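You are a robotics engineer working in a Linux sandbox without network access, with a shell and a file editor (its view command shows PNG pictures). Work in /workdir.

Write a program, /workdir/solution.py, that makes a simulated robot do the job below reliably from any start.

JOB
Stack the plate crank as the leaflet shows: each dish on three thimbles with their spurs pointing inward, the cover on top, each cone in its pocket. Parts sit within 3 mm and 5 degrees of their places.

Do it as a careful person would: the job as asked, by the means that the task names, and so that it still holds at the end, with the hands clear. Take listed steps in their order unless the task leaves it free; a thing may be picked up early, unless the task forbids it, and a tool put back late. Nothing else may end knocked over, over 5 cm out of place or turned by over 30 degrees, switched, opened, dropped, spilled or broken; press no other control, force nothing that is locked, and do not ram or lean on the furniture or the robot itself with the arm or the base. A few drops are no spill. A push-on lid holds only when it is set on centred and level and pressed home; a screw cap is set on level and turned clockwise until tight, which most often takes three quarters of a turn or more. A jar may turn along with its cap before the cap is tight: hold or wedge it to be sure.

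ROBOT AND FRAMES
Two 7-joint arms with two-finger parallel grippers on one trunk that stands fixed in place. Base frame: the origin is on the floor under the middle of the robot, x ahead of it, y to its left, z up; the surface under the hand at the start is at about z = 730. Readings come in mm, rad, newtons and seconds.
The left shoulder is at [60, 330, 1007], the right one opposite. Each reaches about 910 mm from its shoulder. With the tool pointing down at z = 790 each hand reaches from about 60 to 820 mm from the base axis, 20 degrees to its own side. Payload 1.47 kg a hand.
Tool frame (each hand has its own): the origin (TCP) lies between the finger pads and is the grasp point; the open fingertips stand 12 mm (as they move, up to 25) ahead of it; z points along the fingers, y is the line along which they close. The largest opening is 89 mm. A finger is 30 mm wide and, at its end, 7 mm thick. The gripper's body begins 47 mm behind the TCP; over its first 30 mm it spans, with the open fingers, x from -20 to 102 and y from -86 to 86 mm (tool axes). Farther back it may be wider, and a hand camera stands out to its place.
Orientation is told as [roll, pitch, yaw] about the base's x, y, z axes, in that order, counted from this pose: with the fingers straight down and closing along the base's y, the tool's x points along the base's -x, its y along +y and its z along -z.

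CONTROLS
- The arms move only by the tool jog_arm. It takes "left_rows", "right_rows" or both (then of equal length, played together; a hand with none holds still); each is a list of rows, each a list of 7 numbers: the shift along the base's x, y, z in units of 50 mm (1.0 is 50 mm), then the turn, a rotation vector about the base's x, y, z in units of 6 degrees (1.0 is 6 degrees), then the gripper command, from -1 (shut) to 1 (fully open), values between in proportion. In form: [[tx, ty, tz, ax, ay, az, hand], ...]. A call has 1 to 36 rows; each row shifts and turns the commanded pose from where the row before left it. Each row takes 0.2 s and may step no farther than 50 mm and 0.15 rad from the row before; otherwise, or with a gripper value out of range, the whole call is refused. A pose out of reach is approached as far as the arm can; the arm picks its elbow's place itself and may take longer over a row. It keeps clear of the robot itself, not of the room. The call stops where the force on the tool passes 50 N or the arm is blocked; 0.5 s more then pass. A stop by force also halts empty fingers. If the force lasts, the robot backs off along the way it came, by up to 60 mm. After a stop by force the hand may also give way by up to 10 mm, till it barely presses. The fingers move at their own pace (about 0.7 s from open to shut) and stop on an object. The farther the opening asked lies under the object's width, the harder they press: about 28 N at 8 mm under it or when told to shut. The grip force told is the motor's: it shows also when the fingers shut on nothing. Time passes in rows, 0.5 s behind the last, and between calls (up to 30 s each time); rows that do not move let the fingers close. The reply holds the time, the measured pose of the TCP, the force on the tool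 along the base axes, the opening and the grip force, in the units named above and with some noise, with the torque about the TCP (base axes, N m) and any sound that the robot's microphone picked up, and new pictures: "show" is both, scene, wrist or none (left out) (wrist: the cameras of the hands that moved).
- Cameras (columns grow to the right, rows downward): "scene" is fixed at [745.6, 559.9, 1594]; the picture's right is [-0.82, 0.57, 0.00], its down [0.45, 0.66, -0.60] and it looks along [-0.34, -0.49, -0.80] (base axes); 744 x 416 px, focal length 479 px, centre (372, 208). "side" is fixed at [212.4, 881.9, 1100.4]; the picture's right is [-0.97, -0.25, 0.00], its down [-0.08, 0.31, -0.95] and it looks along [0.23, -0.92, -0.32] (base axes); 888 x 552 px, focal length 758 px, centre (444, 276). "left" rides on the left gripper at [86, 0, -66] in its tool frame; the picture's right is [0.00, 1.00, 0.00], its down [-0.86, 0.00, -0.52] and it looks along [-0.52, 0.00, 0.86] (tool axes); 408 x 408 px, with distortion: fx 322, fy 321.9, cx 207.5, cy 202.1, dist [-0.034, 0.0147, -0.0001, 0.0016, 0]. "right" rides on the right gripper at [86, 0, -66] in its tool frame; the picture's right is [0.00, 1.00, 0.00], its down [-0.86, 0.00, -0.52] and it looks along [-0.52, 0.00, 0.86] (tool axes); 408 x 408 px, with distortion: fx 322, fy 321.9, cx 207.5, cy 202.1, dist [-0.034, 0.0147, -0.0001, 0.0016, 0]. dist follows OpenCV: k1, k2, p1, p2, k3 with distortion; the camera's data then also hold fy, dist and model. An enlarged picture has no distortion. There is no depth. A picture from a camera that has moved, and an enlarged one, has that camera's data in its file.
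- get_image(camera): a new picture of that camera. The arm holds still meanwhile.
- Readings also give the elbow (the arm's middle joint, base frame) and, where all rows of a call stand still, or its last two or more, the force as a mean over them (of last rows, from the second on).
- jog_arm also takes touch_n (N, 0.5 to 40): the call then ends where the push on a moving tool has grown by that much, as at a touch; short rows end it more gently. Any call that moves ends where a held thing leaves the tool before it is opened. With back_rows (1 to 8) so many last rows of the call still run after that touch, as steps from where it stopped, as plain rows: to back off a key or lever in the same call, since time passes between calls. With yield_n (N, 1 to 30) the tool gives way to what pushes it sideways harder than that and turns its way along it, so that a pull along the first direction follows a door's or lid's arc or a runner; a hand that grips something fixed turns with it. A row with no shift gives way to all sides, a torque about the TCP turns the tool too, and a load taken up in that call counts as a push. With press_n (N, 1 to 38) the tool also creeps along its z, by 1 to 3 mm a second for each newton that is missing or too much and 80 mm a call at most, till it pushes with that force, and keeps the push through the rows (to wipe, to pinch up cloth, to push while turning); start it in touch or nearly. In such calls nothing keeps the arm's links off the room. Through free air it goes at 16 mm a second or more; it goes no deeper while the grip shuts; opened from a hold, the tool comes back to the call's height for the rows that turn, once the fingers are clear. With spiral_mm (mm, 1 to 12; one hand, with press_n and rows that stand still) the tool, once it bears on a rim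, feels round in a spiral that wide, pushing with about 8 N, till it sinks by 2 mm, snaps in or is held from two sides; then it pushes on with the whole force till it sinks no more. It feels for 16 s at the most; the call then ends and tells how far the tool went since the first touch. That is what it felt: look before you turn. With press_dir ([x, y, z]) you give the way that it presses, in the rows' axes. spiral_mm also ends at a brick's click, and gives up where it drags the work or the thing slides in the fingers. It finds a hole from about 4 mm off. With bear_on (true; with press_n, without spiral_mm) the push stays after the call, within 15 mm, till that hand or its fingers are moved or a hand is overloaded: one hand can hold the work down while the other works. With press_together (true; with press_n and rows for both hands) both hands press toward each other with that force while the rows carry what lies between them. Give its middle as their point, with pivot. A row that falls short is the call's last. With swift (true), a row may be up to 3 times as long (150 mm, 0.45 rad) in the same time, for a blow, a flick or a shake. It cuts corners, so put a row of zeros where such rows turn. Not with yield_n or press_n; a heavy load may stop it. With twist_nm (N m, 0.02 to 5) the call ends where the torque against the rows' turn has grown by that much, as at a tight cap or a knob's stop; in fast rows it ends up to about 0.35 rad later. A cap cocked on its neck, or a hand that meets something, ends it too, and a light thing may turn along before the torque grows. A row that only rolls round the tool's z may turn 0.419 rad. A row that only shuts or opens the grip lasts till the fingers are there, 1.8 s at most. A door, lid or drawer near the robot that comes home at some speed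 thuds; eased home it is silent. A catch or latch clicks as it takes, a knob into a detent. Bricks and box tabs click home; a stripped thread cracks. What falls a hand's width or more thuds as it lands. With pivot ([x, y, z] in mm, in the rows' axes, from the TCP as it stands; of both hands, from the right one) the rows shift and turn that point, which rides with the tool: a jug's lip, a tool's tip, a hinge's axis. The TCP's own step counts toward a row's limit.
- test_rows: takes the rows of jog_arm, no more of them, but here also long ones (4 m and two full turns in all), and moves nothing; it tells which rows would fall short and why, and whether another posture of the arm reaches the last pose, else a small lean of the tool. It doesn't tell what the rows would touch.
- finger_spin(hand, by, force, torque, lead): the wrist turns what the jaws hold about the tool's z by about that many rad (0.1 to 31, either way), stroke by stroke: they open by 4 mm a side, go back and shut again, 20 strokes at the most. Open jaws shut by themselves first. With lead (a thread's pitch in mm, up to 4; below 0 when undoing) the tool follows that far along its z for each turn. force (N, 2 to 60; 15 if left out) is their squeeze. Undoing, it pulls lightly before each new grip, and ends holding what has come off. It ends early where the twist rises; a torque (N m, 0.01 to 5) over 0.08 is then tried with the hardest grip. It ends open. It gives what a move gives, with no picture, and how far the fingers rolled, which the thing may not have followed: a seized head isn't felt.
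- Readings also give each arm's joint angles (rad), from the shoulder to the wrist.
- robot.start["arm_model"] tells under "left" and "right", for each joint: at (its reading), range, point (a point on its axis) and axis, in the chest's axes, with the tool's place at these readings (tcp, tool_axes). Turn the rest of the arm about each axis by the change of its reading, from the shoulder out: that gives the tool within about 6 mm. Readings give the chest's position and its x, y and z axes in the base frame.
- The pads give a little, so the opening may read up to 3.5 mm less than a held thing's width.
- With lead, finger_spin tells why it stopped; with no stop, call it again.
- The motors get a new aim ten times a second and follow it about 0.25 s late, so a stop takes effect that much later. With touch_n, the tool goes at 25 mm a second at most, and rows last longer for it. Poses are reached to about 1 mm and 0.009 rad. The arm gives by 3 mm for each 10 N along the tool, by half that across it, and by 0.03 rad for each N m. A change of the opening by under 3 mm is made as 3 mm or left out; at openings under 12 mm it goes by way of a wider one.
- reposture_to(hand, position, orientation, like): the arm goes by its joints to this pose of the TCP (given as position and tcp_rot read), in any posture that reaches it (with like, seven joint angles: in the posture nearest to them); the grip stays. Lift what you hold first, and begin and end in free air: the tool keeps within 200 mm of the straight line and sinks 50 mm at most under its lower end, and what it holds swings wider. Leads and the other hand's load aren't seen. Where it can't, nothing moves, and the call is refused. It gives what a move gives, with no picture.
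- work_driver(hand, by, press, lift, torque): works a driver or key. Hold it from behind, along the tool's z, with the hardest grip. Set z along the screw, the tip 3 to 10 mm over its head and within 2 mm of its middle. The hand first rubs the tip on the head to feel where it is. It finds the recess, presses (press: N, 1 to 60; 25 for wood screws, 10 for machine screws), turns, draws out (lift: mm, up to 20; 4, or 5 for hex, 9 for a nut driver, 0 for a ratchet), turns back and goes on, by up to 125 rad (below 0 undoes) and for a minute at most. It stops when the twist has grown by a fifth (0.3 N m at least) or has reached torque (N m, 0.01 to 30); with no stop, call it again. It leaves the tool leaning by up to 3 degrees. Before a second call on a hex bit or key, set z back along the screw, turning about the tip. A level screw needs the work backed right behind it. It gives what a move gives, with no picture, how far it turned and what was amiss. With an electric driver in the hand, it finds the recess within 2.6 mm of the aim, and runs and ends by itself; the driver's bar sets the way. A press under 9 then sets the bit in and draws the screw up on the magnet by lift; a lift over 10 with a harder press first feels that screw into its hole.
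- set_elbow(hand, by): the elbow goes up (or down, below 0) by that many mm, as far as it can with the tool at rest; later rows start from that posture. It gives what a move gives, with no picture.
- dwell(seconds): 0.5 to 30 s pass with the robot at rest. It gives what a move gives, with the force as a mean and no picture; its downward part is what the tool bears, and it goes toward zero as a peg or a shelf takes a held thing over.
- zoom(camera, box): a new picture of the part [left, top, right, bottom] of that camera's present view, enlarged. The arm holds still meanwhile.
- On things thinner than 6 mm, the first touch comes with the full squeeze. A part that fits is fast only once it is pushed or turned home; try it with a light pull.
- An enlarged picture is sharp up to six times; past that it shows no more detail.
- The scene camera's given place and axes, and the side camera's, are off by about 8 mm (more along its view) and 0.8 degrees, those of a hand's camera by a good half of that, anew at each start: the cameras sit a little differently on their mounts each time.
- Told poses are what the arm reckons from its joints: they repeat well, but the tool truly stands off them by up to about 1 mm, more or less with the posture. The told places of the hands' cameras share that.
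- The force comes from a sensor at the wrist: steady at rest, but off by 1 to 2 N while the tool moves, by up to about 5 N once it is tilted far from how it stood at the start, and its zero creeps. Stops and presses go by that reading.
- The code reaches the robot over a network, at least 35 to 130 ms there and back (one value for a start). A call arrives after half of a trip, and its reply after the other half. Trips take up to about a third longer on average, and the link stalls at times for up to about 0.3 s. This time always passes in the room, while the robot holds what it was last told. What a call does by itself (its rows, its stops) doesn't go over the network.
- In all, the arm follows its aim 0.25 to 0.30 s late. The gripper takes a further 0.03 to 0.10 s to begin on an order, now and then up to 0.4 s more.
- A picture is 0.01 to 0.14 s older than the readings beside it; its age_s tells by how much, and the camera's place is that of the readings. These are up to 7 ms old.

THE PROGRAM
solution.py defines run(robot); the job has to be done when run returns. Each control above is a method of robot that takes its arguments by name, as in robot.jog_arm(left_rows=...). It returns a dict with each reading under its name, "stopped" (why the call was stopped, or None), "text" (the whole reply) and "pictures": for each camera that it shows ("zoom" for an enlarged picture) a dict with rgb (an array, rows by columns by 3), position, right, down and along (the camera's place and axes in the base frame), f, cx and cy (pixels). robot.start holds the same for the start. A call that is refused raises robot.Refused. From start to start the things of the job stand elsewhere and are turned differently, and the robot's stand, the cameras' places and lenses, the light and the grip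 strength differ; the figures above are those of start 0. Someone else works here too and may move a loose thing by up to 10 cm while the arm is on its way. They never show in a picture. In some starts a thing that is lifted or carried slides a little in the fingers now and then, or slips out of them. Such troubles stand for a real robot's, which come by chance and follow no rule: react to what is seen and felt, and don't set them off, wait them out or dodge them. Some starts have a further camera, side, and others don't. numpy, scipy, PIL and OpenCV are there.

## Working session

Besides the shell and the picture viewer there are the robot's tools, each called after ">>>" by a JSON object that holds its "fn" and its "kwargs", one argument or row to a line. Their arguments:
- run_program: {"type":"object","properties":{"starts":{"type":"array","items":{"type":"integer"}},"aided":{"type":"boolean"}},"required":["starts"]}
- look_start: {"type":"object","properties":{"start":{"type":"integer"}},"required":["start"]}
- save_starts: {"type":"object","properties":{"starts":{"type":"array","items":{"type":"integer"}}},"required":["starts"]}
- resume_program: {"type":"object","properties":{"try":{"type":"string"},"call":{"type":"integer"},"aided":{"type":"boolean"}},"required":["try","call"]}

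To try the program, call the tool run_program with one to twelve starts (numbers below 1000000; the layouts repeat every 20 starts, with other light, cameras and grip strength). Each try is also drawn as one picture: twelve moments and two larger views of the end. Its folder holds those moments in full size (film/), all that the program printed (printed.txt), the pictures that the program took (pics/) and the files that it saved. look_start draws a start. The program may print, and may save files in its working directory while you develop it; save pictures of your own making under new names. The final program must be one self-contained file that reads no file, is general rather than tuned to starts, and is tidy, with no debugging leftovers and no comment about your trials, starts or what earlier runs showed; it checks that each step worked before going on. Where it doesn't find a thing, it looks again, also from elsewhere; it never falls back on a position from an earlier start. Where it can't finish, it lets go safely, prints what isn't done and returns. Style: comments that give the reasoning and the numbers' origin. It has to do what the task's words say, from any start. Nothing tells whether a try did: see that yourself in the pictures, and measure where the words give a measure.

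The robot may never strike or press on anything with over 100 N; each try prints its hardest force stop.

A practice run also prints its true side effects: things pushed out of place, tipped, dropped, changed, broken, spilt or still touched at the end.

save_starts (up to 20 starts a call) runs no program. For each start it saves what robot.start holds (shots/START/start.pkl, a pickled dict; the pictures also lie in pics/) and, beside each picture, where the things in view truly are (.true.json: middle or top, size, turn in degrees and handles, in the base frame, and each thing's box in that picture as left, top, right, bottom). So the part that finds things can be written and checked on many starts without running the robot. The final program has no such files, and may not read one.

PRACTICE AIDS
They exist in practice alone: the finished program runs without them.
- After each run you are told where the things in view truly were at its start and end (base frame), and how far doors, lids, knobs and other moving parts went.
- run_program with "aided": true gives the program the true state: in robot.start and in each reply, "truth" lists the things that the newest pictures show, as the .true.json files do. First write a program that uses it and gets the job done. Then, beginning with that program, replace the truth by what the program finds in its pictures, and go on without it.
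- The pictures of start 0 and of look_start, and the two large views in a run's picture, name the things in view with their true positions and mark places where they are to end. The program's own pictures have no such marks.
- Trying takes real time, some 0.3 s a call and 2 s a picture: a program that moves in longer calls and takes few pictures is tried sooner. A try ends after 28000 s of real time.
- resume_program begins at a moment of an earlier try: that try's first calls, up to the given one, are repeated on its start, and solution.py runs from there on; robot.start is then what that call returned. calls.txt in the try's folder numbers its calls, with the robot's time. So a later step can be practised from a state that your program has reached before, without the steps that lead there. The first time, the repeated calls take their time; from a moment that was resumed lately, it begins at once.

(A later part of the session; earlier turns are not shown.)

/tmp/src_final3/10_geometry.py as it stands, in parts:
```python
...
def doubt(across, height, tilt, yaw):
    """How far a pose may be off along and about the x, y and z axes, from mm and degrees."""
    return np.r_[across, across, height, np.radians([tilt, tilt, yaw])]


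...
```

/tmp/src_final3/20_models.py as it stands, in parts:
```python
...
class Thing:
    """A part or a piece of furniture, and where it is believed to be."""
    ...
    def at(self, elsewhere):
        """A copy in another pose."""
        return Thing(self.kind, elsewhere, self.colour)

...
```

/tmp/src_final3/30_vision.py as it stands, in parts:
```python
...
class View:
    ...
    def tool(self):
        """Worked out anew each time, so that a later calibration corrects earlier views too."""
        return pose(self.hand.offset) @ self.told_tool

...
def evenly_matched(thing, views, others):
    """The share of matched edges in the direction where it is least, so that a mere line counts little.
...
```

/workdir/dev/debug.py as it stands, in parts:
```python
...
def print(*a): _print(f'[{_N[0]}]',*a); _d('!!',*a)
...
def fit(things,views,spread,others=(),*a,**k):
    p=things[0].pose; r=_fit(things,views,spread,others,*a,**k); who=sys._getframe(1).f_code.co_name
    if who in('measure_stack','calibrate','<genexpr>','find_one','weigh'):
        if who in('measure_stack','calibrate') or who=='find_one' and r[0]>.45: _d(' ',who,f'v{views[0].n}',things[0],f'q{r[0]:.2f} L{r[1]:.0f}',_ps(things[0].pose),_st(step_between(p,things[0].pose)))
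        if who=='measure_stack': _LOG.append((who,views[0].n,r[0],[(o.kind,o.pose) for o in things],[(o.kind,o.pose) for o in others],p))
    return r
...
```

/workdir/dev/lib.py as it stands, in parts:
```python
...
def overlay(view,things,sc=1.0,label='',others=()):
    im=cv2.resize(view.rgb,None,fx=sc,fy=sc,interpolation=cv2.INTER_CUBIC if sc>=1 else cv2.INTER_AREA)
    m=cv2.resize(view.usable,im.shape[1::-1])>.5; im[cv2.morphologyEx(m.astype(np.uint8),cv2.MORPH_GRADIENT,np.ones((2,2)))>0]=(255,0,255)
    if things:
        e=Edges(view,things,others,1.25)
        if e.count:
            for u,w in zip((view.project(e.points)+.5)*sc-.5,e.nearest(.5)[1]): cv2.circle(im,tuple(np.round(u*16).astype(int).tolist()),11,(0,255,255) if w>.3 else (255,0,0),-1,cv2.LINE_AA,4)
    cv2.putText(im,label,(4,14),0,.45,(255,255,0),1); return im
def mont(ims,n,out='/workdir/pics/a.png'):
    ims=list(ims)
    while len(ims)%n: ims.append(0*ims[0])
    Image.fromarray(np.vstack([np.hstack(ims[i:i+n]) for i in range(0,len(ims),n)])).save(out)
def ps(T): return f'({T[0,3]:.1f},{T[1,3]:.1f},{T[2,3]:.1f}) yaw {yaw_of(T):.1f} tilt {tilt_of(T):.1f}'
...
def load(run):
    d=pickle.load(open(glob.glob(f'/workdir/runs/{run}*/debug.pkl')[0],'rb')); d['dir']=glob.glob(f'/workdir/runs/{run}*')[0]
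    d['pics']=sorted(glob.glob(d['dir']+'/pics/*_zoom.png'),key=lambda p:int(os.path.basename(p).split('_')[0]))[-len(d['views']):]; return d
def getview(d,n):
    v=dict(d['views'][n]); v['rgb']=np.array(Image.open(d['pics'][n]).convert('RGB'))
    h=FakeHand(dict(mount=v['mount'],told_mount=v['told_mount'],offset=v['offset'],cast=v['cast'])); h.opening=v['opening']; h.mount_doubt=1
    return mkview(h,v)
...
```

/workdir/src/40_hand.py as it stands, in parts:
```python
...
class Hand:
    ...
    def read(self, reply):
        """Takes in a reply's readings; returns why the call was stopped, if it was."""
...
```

View /workdir/pics/a.png

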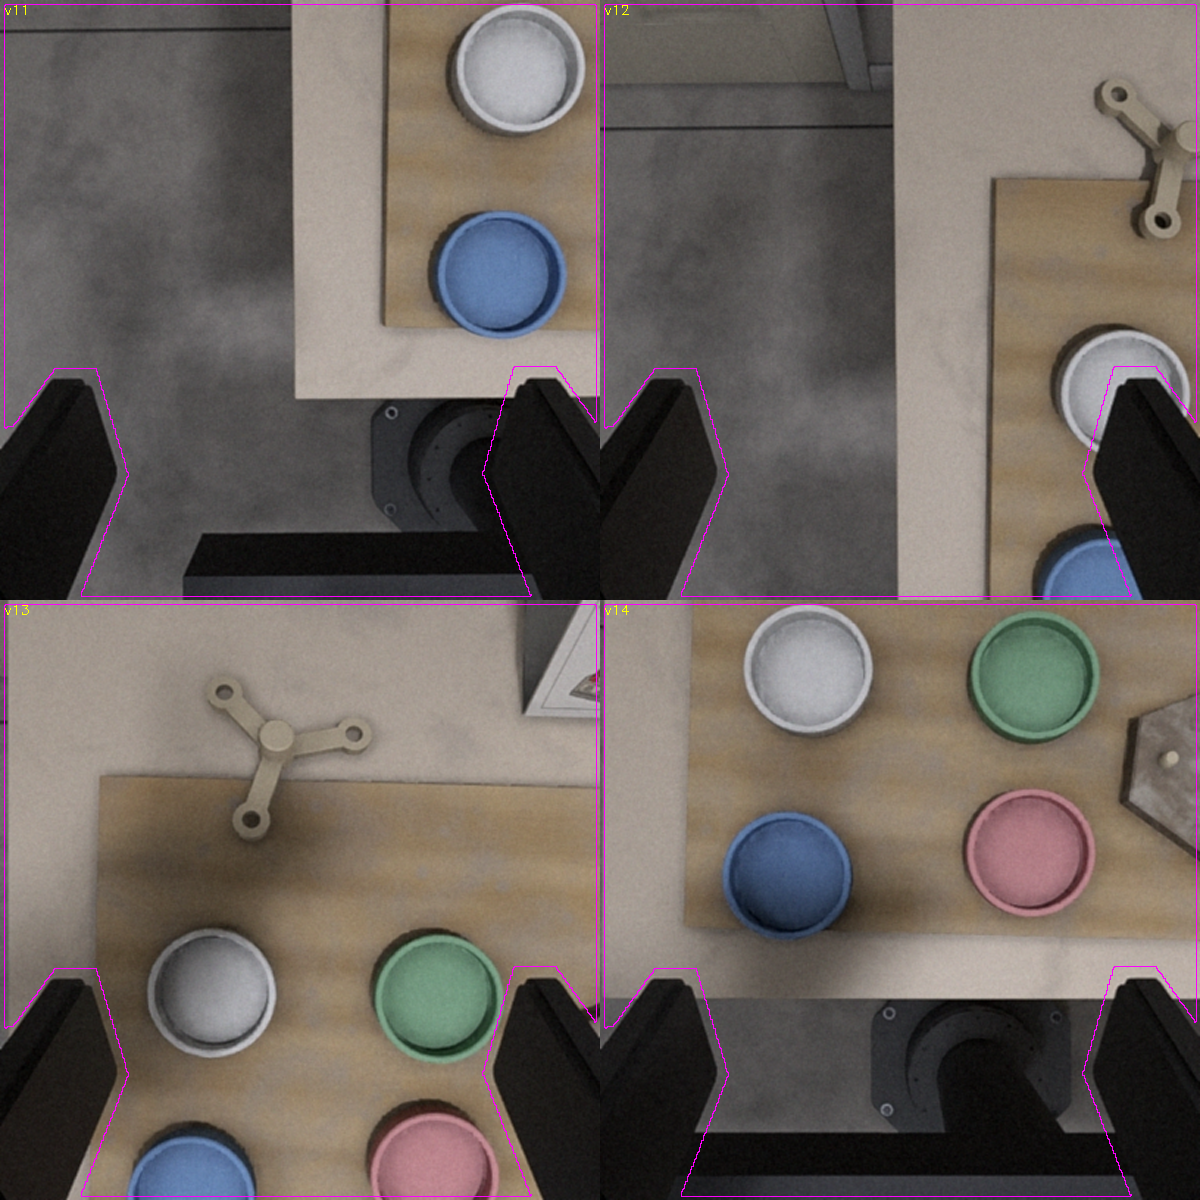

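```bash
cd /workdir && sed -n 230,349p src/30_vision.py; cat > /tmp/t1.py <<'E'
exec(open('/workdir/dev/lib.py').read())
d=load('061_start183')
for k,c,p in d['things'][:3]: print(k,ps(p))
d2=load('043_start123') if glob.glob('/workdir/runs/043_start123') else None
for r in glob.glob('/workdir/runs/*_start1[024]3/debug.pkl'):
    print(r,[(k,ps(p)) for k,c,p in pickle.load(open(r,'rb'))['things'] if k=='leaflet'])
v=getview(d,10); L=[Thing(k,p) for k,c,p in d['things'] if k=='leaflet']
mont([overlay(v,L,700/v.rgb.shape[0],'v10')[:700,:700],overlay(getview(d,13),L,700/v.rgb.shape[0],'v13')[:700,:700]],2)
E
python3 /tmp/t1.py
```

```text
    A wrong mount displaces the base differently in each view, by more than its parallel edges lie
    apart. So it is first fitted in each view by itself, and the mount is made to explain these fits.
    Returns the least share of matched edges among them, and how many pixels they still disagree.
    """
    hand, start, spread = views[0].hand, base.pose, doubt(15, 0.05, 0.05, 4)
    # Together the guesses reach 24 mm, three times what the mount's error makes at this distance.
    guesses = [flat(x, y) @ start for x, y in itertools.product((0, -12, 12), repeat=2)]
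    shares, pixels = [], []
    for view in views:
        shares.append(best_fit(base, guesses, [view], doubt(6, 8, 0.5, 2), (), 12))
        pixels.append(view.project(base.corners))

    def misses():
        return np.subtract([view.project(base.corners) for view in views], pixels)

    def errors(sigmas):
        """The corners' misses share one cause in each view, so it takes several to count as one reading."""
        base.pose = nudged(start, sigmas[:6] * spread)
        hand.mount = hand.told_mount @ nudged(np.eye(4), sigmas[6:] * MOUNT_ERROR)
        return np.r_[misses().ravel() / 5, sigmas]

    errors(least_squares(errors, np.zeros(12)).x)
    fit([base], views, spread, reach=4, calibrate=True)
    return min(shares), norm(misses(), axis=2).max()


def evenly_matched(thing, views, others):
    """The share of matched edges in the direction where it is least, so that a mere line counts little.

    It is scaled down where under 100 mm of edge show, about one view of a small part.
    """
    edges = [e for e in (Edges(view, [thing], others, 1.25) for view in views) if e.count]
    if not edges:
        return 0.0
    merits, lengths = np.hstack([(e.nearest(0.5)[1], e.lengths) for e in edges])
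    across = np.hstack([np.arctan2(e.slope[:, 1], e.slope[:, 0]) for e in edges])
    weights = lengths[:, None] * np.cos(across[:, None] - np.radians(np.arange(0, 180, 30))) ** 4
    return (merits @ weights / weights.sum(0)).min() * min(1, lengths.sum() / 100)


class Plan:
    """Views redrawn as seen from straight above, one layer for each height, and merged.

    An edge falls on the same cell in all views only in the layer of its true height, so a part's
    outline can be searched for anywhere by shifting and adding layers.
    """

    def __init__(self, views, xs, ys, cell):
        self.views, self.cell, self.layers = views, cell, {}
        self.grid = np.stack(np.meshgrid(np.arange(*xs, cell), np.arange(*ys, cell)), -1)

    def redrawn(self, z):
        """Each view's signal on the cells of the plane at height z, and which of the cells it shows."""
        for view in self.views:
            pixels = view.project(np.dstack([self.grid, np.full(self.grid.shape[:2], z)]))
            usable = cv2.erode(np.uint8(sample(view.usable, pixels) > 0.99), np.ones((3, 3)))
            if usable.any():
                blur = max(0.3, 0.4 * self.cell * view.f / (view.camera[2, 3] - z))
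                yield sample(cv2.GaussianBlur(view.signal, (0, 0), blur), pixels), usable

    def layer(self, z):
        """Twice the edges' direction as a complex number; of full length well above 1.5 % contrast a cell."""
        if z not in self.layers:
            field, count = np.zeros(self.grid.shape, np.float32), np.zeros(self.grid.shape[:2], np.float32)
            for signal, usable in self.redrawn(z):
                energy = edge_energy(signal)
                field += energy[..., 1:] * (usable / (energy[..., 0] + 0.015 ** 2))[..., None]
                count += usable
            field = cv2.GaussianBlur(field / np.maximum(count, 1)[..., None], (0, 0), 0.7)
            self.layers[z] = field[..., 0] - 1j * field[..., 1]
        return self.layers[z]

    def tinted(self, z, colours):
        """The cells that show one of these colours at height z, or lie within 6 mm of one that does."""
        points = np.dstack([self.grid, np.full(self.grid.shape[:2], z)])
        found = np.zeros(self.grid.shape[:2], np.uint8)
        for view in self.views:
            tint, usable = view.tint(points), sample(view.usable, view.project(points)) > 0.99
            for colour in colours:
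                found |= usable & (off_colour(tint, colour) < 1)
        return cv2.dilate(cv2.erode(found, np.ones((2, 2))), np.ones((2 * int(6 / self.cell) + 1,) * 2)) > 0

    def search(self, kind, rest, yaws, count, *grounds):
        """The `count` best poses for a thing that rests in the given way, best first.

        `grounds` give the heights that it may rest on, for all cells or for each; nan rules one out.
        """
        shape, size = SHAPES[kind], self.grid.shape[:2]
        pad = int(shape.radius / self.cell) + 1
        padded = [cv2.getOptimalDFTSize(n + pad) for n in size]
        spectra = {}
        best, which, tried = np.full(size, -1.0, np.float32), np.zeros(size, int), []
        grounds = np.array([np.broadcast_to(ground, size) for ground in grounds])
        # The pattern: the level edges that show from above, sorted into layers 4 mm apart.
        shown = shape.seen_from(moved(inv(rest), moved(rest, shape.middle) + (0, 0, 400)))
        shown = shown[np.abs(shape.tangents[shown] @ rest[2, :3]) < 0.5]
        for level in np.unique(grounds[np.isfinite(grounds)]):
            heights = 4 * np.rint((moved(rest, shape.points[shown])[:, 2] + level) / 4)
            for yaw in yaws:
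                at = flat(z=level, yaw=yaw) @ rest
                cells = np.rint(moved(at, shape.points[shown])[:, :2] / self.cell).astype(int)
                tangents = shape.tangents[shown] @ at[:2, :3].T
                votes = -shape.lengths[shown] * np.exp(2j * np.arctan2(tangents[:, 1], tangents[:, 0]))
                total = 0               # the correlation at all cells at once, by Fourier transform
                for z in np.unique(heights):
                    if z not in spectra:
                        spectra[z] = fft2(self.layer(z), padded)
                    stamp, here = np.zeros(padded, np.complex64), heights == z
                    np.add.at(stamp, (-cells[here, 1] % padded[0], -cells[here, 0] % padded[1]), votes[here])
                    total = total + spectra[z] * fft2(stamp)
                score = ifft2(total).real[:size[0], :size[1]] / shape.lengths[shown].sum()
                score[(grounds != level).all(0)] = -1
                which[score > best] = len(tried)
                best = np.maximum(best, score)
                tried.append(at)
        peaks = np.argwhere((best == cv2.dilate(best, np.ones((9, 9)))) & (best > 0))
        peaks = sorted(map(tuple, peaks), key=lambda p: -best[p])[:count]
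        return [pose((*self.grid[p], 0)) @ tried[which[p]] for p in peaks]

board (504.9,-130.9,729.9) yaw -1.5 tilt 0.0
leaflet (679.9,-29.4,730.0) yaw -1.4 tilt 0.0
base (455.7,-89.9,742.0) yaw -97.2 tilt 0.0
/workdir/runs/036_start103/debug.pkl [('leaflet', '(725.9,-220.6,730.1) yaw -2.5 tilt 0.0')]
/workdir/runs/037_start103/debug.pkl [('leaflet', '(726.4,-220.2,730.1) yaw -2.7 tilt 0.0')]
/workdir/runs/039_start123/debug.pkl [('leaflet', '(726.3,-220.6,730.1) yaw -1.3 tilt 0.0')]
```

View /workdir/pics/a.png

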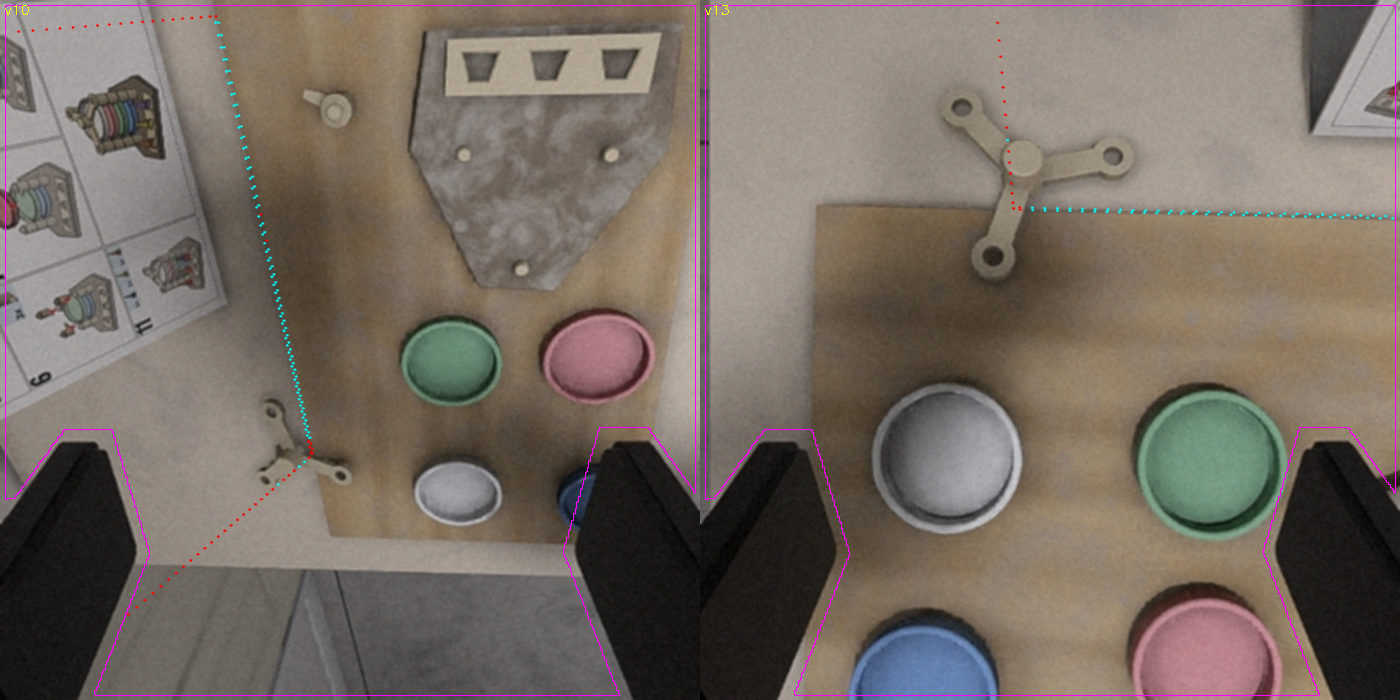

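```bash
cd /workdir && cat > /tmp/t2.py <<'E'
exec(open('/workdir/dev/lib.py').read())
np.set_printoptions(linewidth=250,suppress=True,precision=0)
d=load('061_start183')
A=np.array(d['arms'],float); c=d['views'][10]['call']
for a in A[(A[:,0]>c-6)&(A[:,0]<=c+2)]: print(a[:15])
for r in sorted(glob.glob('/workdir/runs/04[38]*')+glob.glob('/workdir/runs/05[68]*')+glob.glob('/workdir/runs/061*')):
    try: d=load(r.split('/')[-1])
    except Exception: continue
    L=[Thing(k,p) for k,c,p in d['things'] if k=='leaflet']
    if not L: print(r,'none'); continue
    n=[int(l.split()[3][1:]) for l in open(r+'/debug.txt') if 'find_one' in l and 'leaflet' in l] or [10]
    v=getview(d,n[0]); 
    q=fit([L[0].at(L[0].pose)],[v],doubt(1,.05,.02,.3),reach=3)
    b=[p for k,c,p in d['things'] if k=='board'][0]
    print(r.split('/')[-1],d['views'][n[0]]['side'],ps(L[0].pose),'rel board',(inv(b)@L[0].pose)[:2,3],'q %.2f L %.0f'%q,'even %.2f'%evenly_matched(L[0],[v],()),'tool',v.tool[:3,3])
E
python3 /tmp/t2.py; grep -n "def leaflet_shape" -A10 src/20_models.py
```

```text
[  46.    0.  455.  -89.  869.  159.  183. 1246.   61.   27.  -17.   99.    9.   56.  134.]
[  48.    0.  455.  -89. 1118.  162.  198. 1253.   58.   24.  -17.   61.    7.   96.  136.]
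[  49.    0.  528. -130. 1116.  236.  145. 1160.   45.   49.    6.   21.  -10.  103.  -52.]
[  50.    0.  527. -130. 1117.  234.  148. 1167.   45.   47.    7.   24.  -10.  102.  -52.]
[  52.    0.  478.   -5. 1117.  108.  288. 1298.   32.    2.   10.   93.   -9.   73.  -37.]
[  53.    0.  429.  120. 1117.   -6.  358. 1296.   27.  -24.    6.  121.   -8.   65.  -26.]
043_start116 right (622.7,5.9,730.0) yaw -3.4 tilt 0.0 rel board [214. -13.] q 0.59 L 1283 even 0.56 tool [ 563.  -89. 1120.]
043_start118 right (771.4,-7.1,730.1) yaw -0.4 tilt 0.0 rel board [221. -22.] q 0.73 L 1655 even 0.68 tool [ 562.  -85. 1119.]
043_start121 right (623.1,22.3,730.0) yaw 3.0 tilt 0.0 rel board [223.   8.] q 0.66 L 1326 even 0.59 tool [ 562.  -67. 1119.]
043_start124 right (784.0,-74.0,730.0) yaw -4.5 tilt 0.0 rel board [233.  11.] q 0.64 L 1532 even 0.51 tool [ 563. -154. 1120.]
043_start125 right (632.7,-115.9,730.0) yaw 6.0 tilt 0.0 rel board [233. -31.] q 0.67 L 1394 even 0.62 tool [ 563. -155. 1119.]
043_start126 right (682.7,-107.2,730.0) yaw 1.3 tilt 0.0 rel board [232. -23.] q 0.70 L 1402 even 0.63 tool [ 564. -156. 1120.]
043_start127 right (714.1,-93.8,730.0) yaw -0.8 tilt 0.0 rel board [213.  -8.] q 0.66 L 1509 even 0.51 tool [ 561. -147. 1118.]
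043_start129 right (681.2,-206.4,730.1) yaw -8.8 tilt 0.0 rel board [232. -65.] q 0.68 L 1445 even 0.64 tool [ 569. -209. 1119.]
043_start130 right (631.1,-154.4,730.0) yaw 4.0 tilt 0.0 rel board [ 233. -110.] q 0.69 L 1647 even 0.59 tool [ 563. -124. 1120.]
043_start131 right (778.9,-148.3,730.1) yaw -4.1 tilt 0.0 rel board [228. -69.] q 0.64 L 1475 even 0.58 tool [ 563. -148. 1120.]
043_start132 right (636.3,-179.9,730.0) yaw 3.7 tilt 0.0 rel board [236. -45.] q 0.69 L 1427 even 0.65 tool [ 563. -173. 1119.]
043_start133 right (634.3,-123.0,730.0) yaw 0.7 tilt 0.0 rel board [234.  12.] q 0.69 L 1284 even 0.61 tool [ 565. -189. 1120.]
048_start150 right (630.7,-155.0,730.0) yaw 4.0 tilt 0.0 rel board [ 231. -111.] q 0.72 L 1682 even 0.61 tool [ 562. -125. 1120.]
048_start151 right (779.2,-149.9,730.1) yaw -3.4 tilt 0.0 rel board [229. -71.] q 0.62 L 1491 even 0.54 tool [ 562. -149. 1120.]
048_start152 right (629.9,-181.8,730.0) yaw 1.8 tilt 0.0 rel board [230. -48.] q 0.65 L 1420 even 0.60 tool [ 563. -175. 1120.]
048_start153 right (633.5,-114.4,730.0) yaw 1.8 tilt 0.0 rel board [233.  20.] q 0.59 L 1288 even 0.59 tool [ 566. -189. 1120.]
048_start154 right (678.9,-66.5,730.0) yaw 5.4 tilt 0.0 rel board [228. -32.] q 0.65 L 1466 even 0.59 tool [ 562. -120. 1119.]
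048_start155 right (727.2,-63.9,730.0) yaw -2.0 tilt 0.0 rel board [227.  20.] q 0.68 L 1339 even 0.60 tool [ 563. -154. 1120.]
048_start156 right (625.6,9.8,730.0) yaw -0.9 tilt 0.0 rel board [217.  -9.] q 0.64 L 1299 even 0.63 tool [ 562.  -88. 1120.]
048_start158 right (772.7,-8.4,730.1) yaw -0.3 tilt 0.0 rel board [222. -24.] q 0.69 L 1664 even 0.63 tool [ 562.  -86. 1120.]
048_start166 right (681.5,-109.2,730.0) yaw 2.5 tilt 0.0 rel board [230. -24.] q 0.66 L 1439 even 0.58 tool [ 561. -156. 1118.]
048_start167 right (714.7,-92.6,730.0) yaw -0.7 tilt 0.0 rel board [213.  -8.] q 0.65 L 1508 even 0.46 tool [ 562. -147. 1119.]
048_start168 right (762.2,-48.7,730.1) yaw 3.4 tilt 0.0 rel board [213. -15.] q 0.71 L 1686 even 0.65 tool [ 561. -107. 1119.]
048_start169 right (680.5,-205.5,730.1) yaw -9.1 tilt 0.0 rel board [231. -65.] q 0.70 L 1454 even 0.65 tool [ 568. -208. 1119.]
/workdir/runs/056_start170 none
/workdir/runs/056_start171 none
/workdir/runs/056_start183 none
056_start208 right (762.8,-51.3,730.1) yaw 3.1 tilt 0.0 rel board [213. -17.] q 0.70 L 1721 even 0.62 tool [ 562. -107. 1120.]
058_start170 left (573.8,86.0,730.0) yaw -0.5 tilt 0.0 rel board [171. 131.] q 0.65 L 434 even 0.66 tool [ 437.  -45. 1011.]
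058_start171 left (778.6,-149.5,730.1) yaw -4.6 tilt 0.0 rel board [228. -71.] q 0.69 L 1675 even 0.63 tool [ 563.  -29. 1120.]
/workdir/runs/058_start183 none
/workdir/runs/058_start186 none
061_start170 left (629.7,-155.5,730.0) yaw 3.5 tilt 0.0 rel board [ 231. -110.] q 0.62 L 1432 even 0.56 tool [ 562.  -95. 1118.]
061_start183 left (679.9,-29.4,730.0) yaw -1.4 tilt 0.0 rel board [172. 106.] q 0.44 L 1181 even 0.02 tool [ 527. -130. 1118.]
061_start186 left (681.0,-107.0,730.0) yaw 0.9 tilt 0.0 rel board [230. -22.] q 0.67 L 1447 even 0.61 tool [ 535. -130. 1117.]
061_start208 right (762.8,-51.3,730.1) yaw 3.0 tilt 0.0 rel board [213. -17.] q 0.67 L 1721 even 0.57 tool [ 562. -107. 1119.]
67:def leaflet_shape():
68-    """An A3 sheet on a stand, leaning back at 60 degrees; the origin is under its lower edge."""
69-    sheet = moved(pose((0, 0, 6), about('y', -60)), block((0, 297), (-210, 210), [0]))
70-    return Shape([np.vstack([sheet, sheet * (1, 1, 0)])], step=8)
71-
72-
73-def fingertips(opening):
74-    """How far the tips stand ahead of the TCP: the fingers swing back from 25 to 12 mm as they open."""
75-    return np.interp(opening, (24, 40, 65, 89), (25, 24.3, 20.5, 12))
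76-
77-
```

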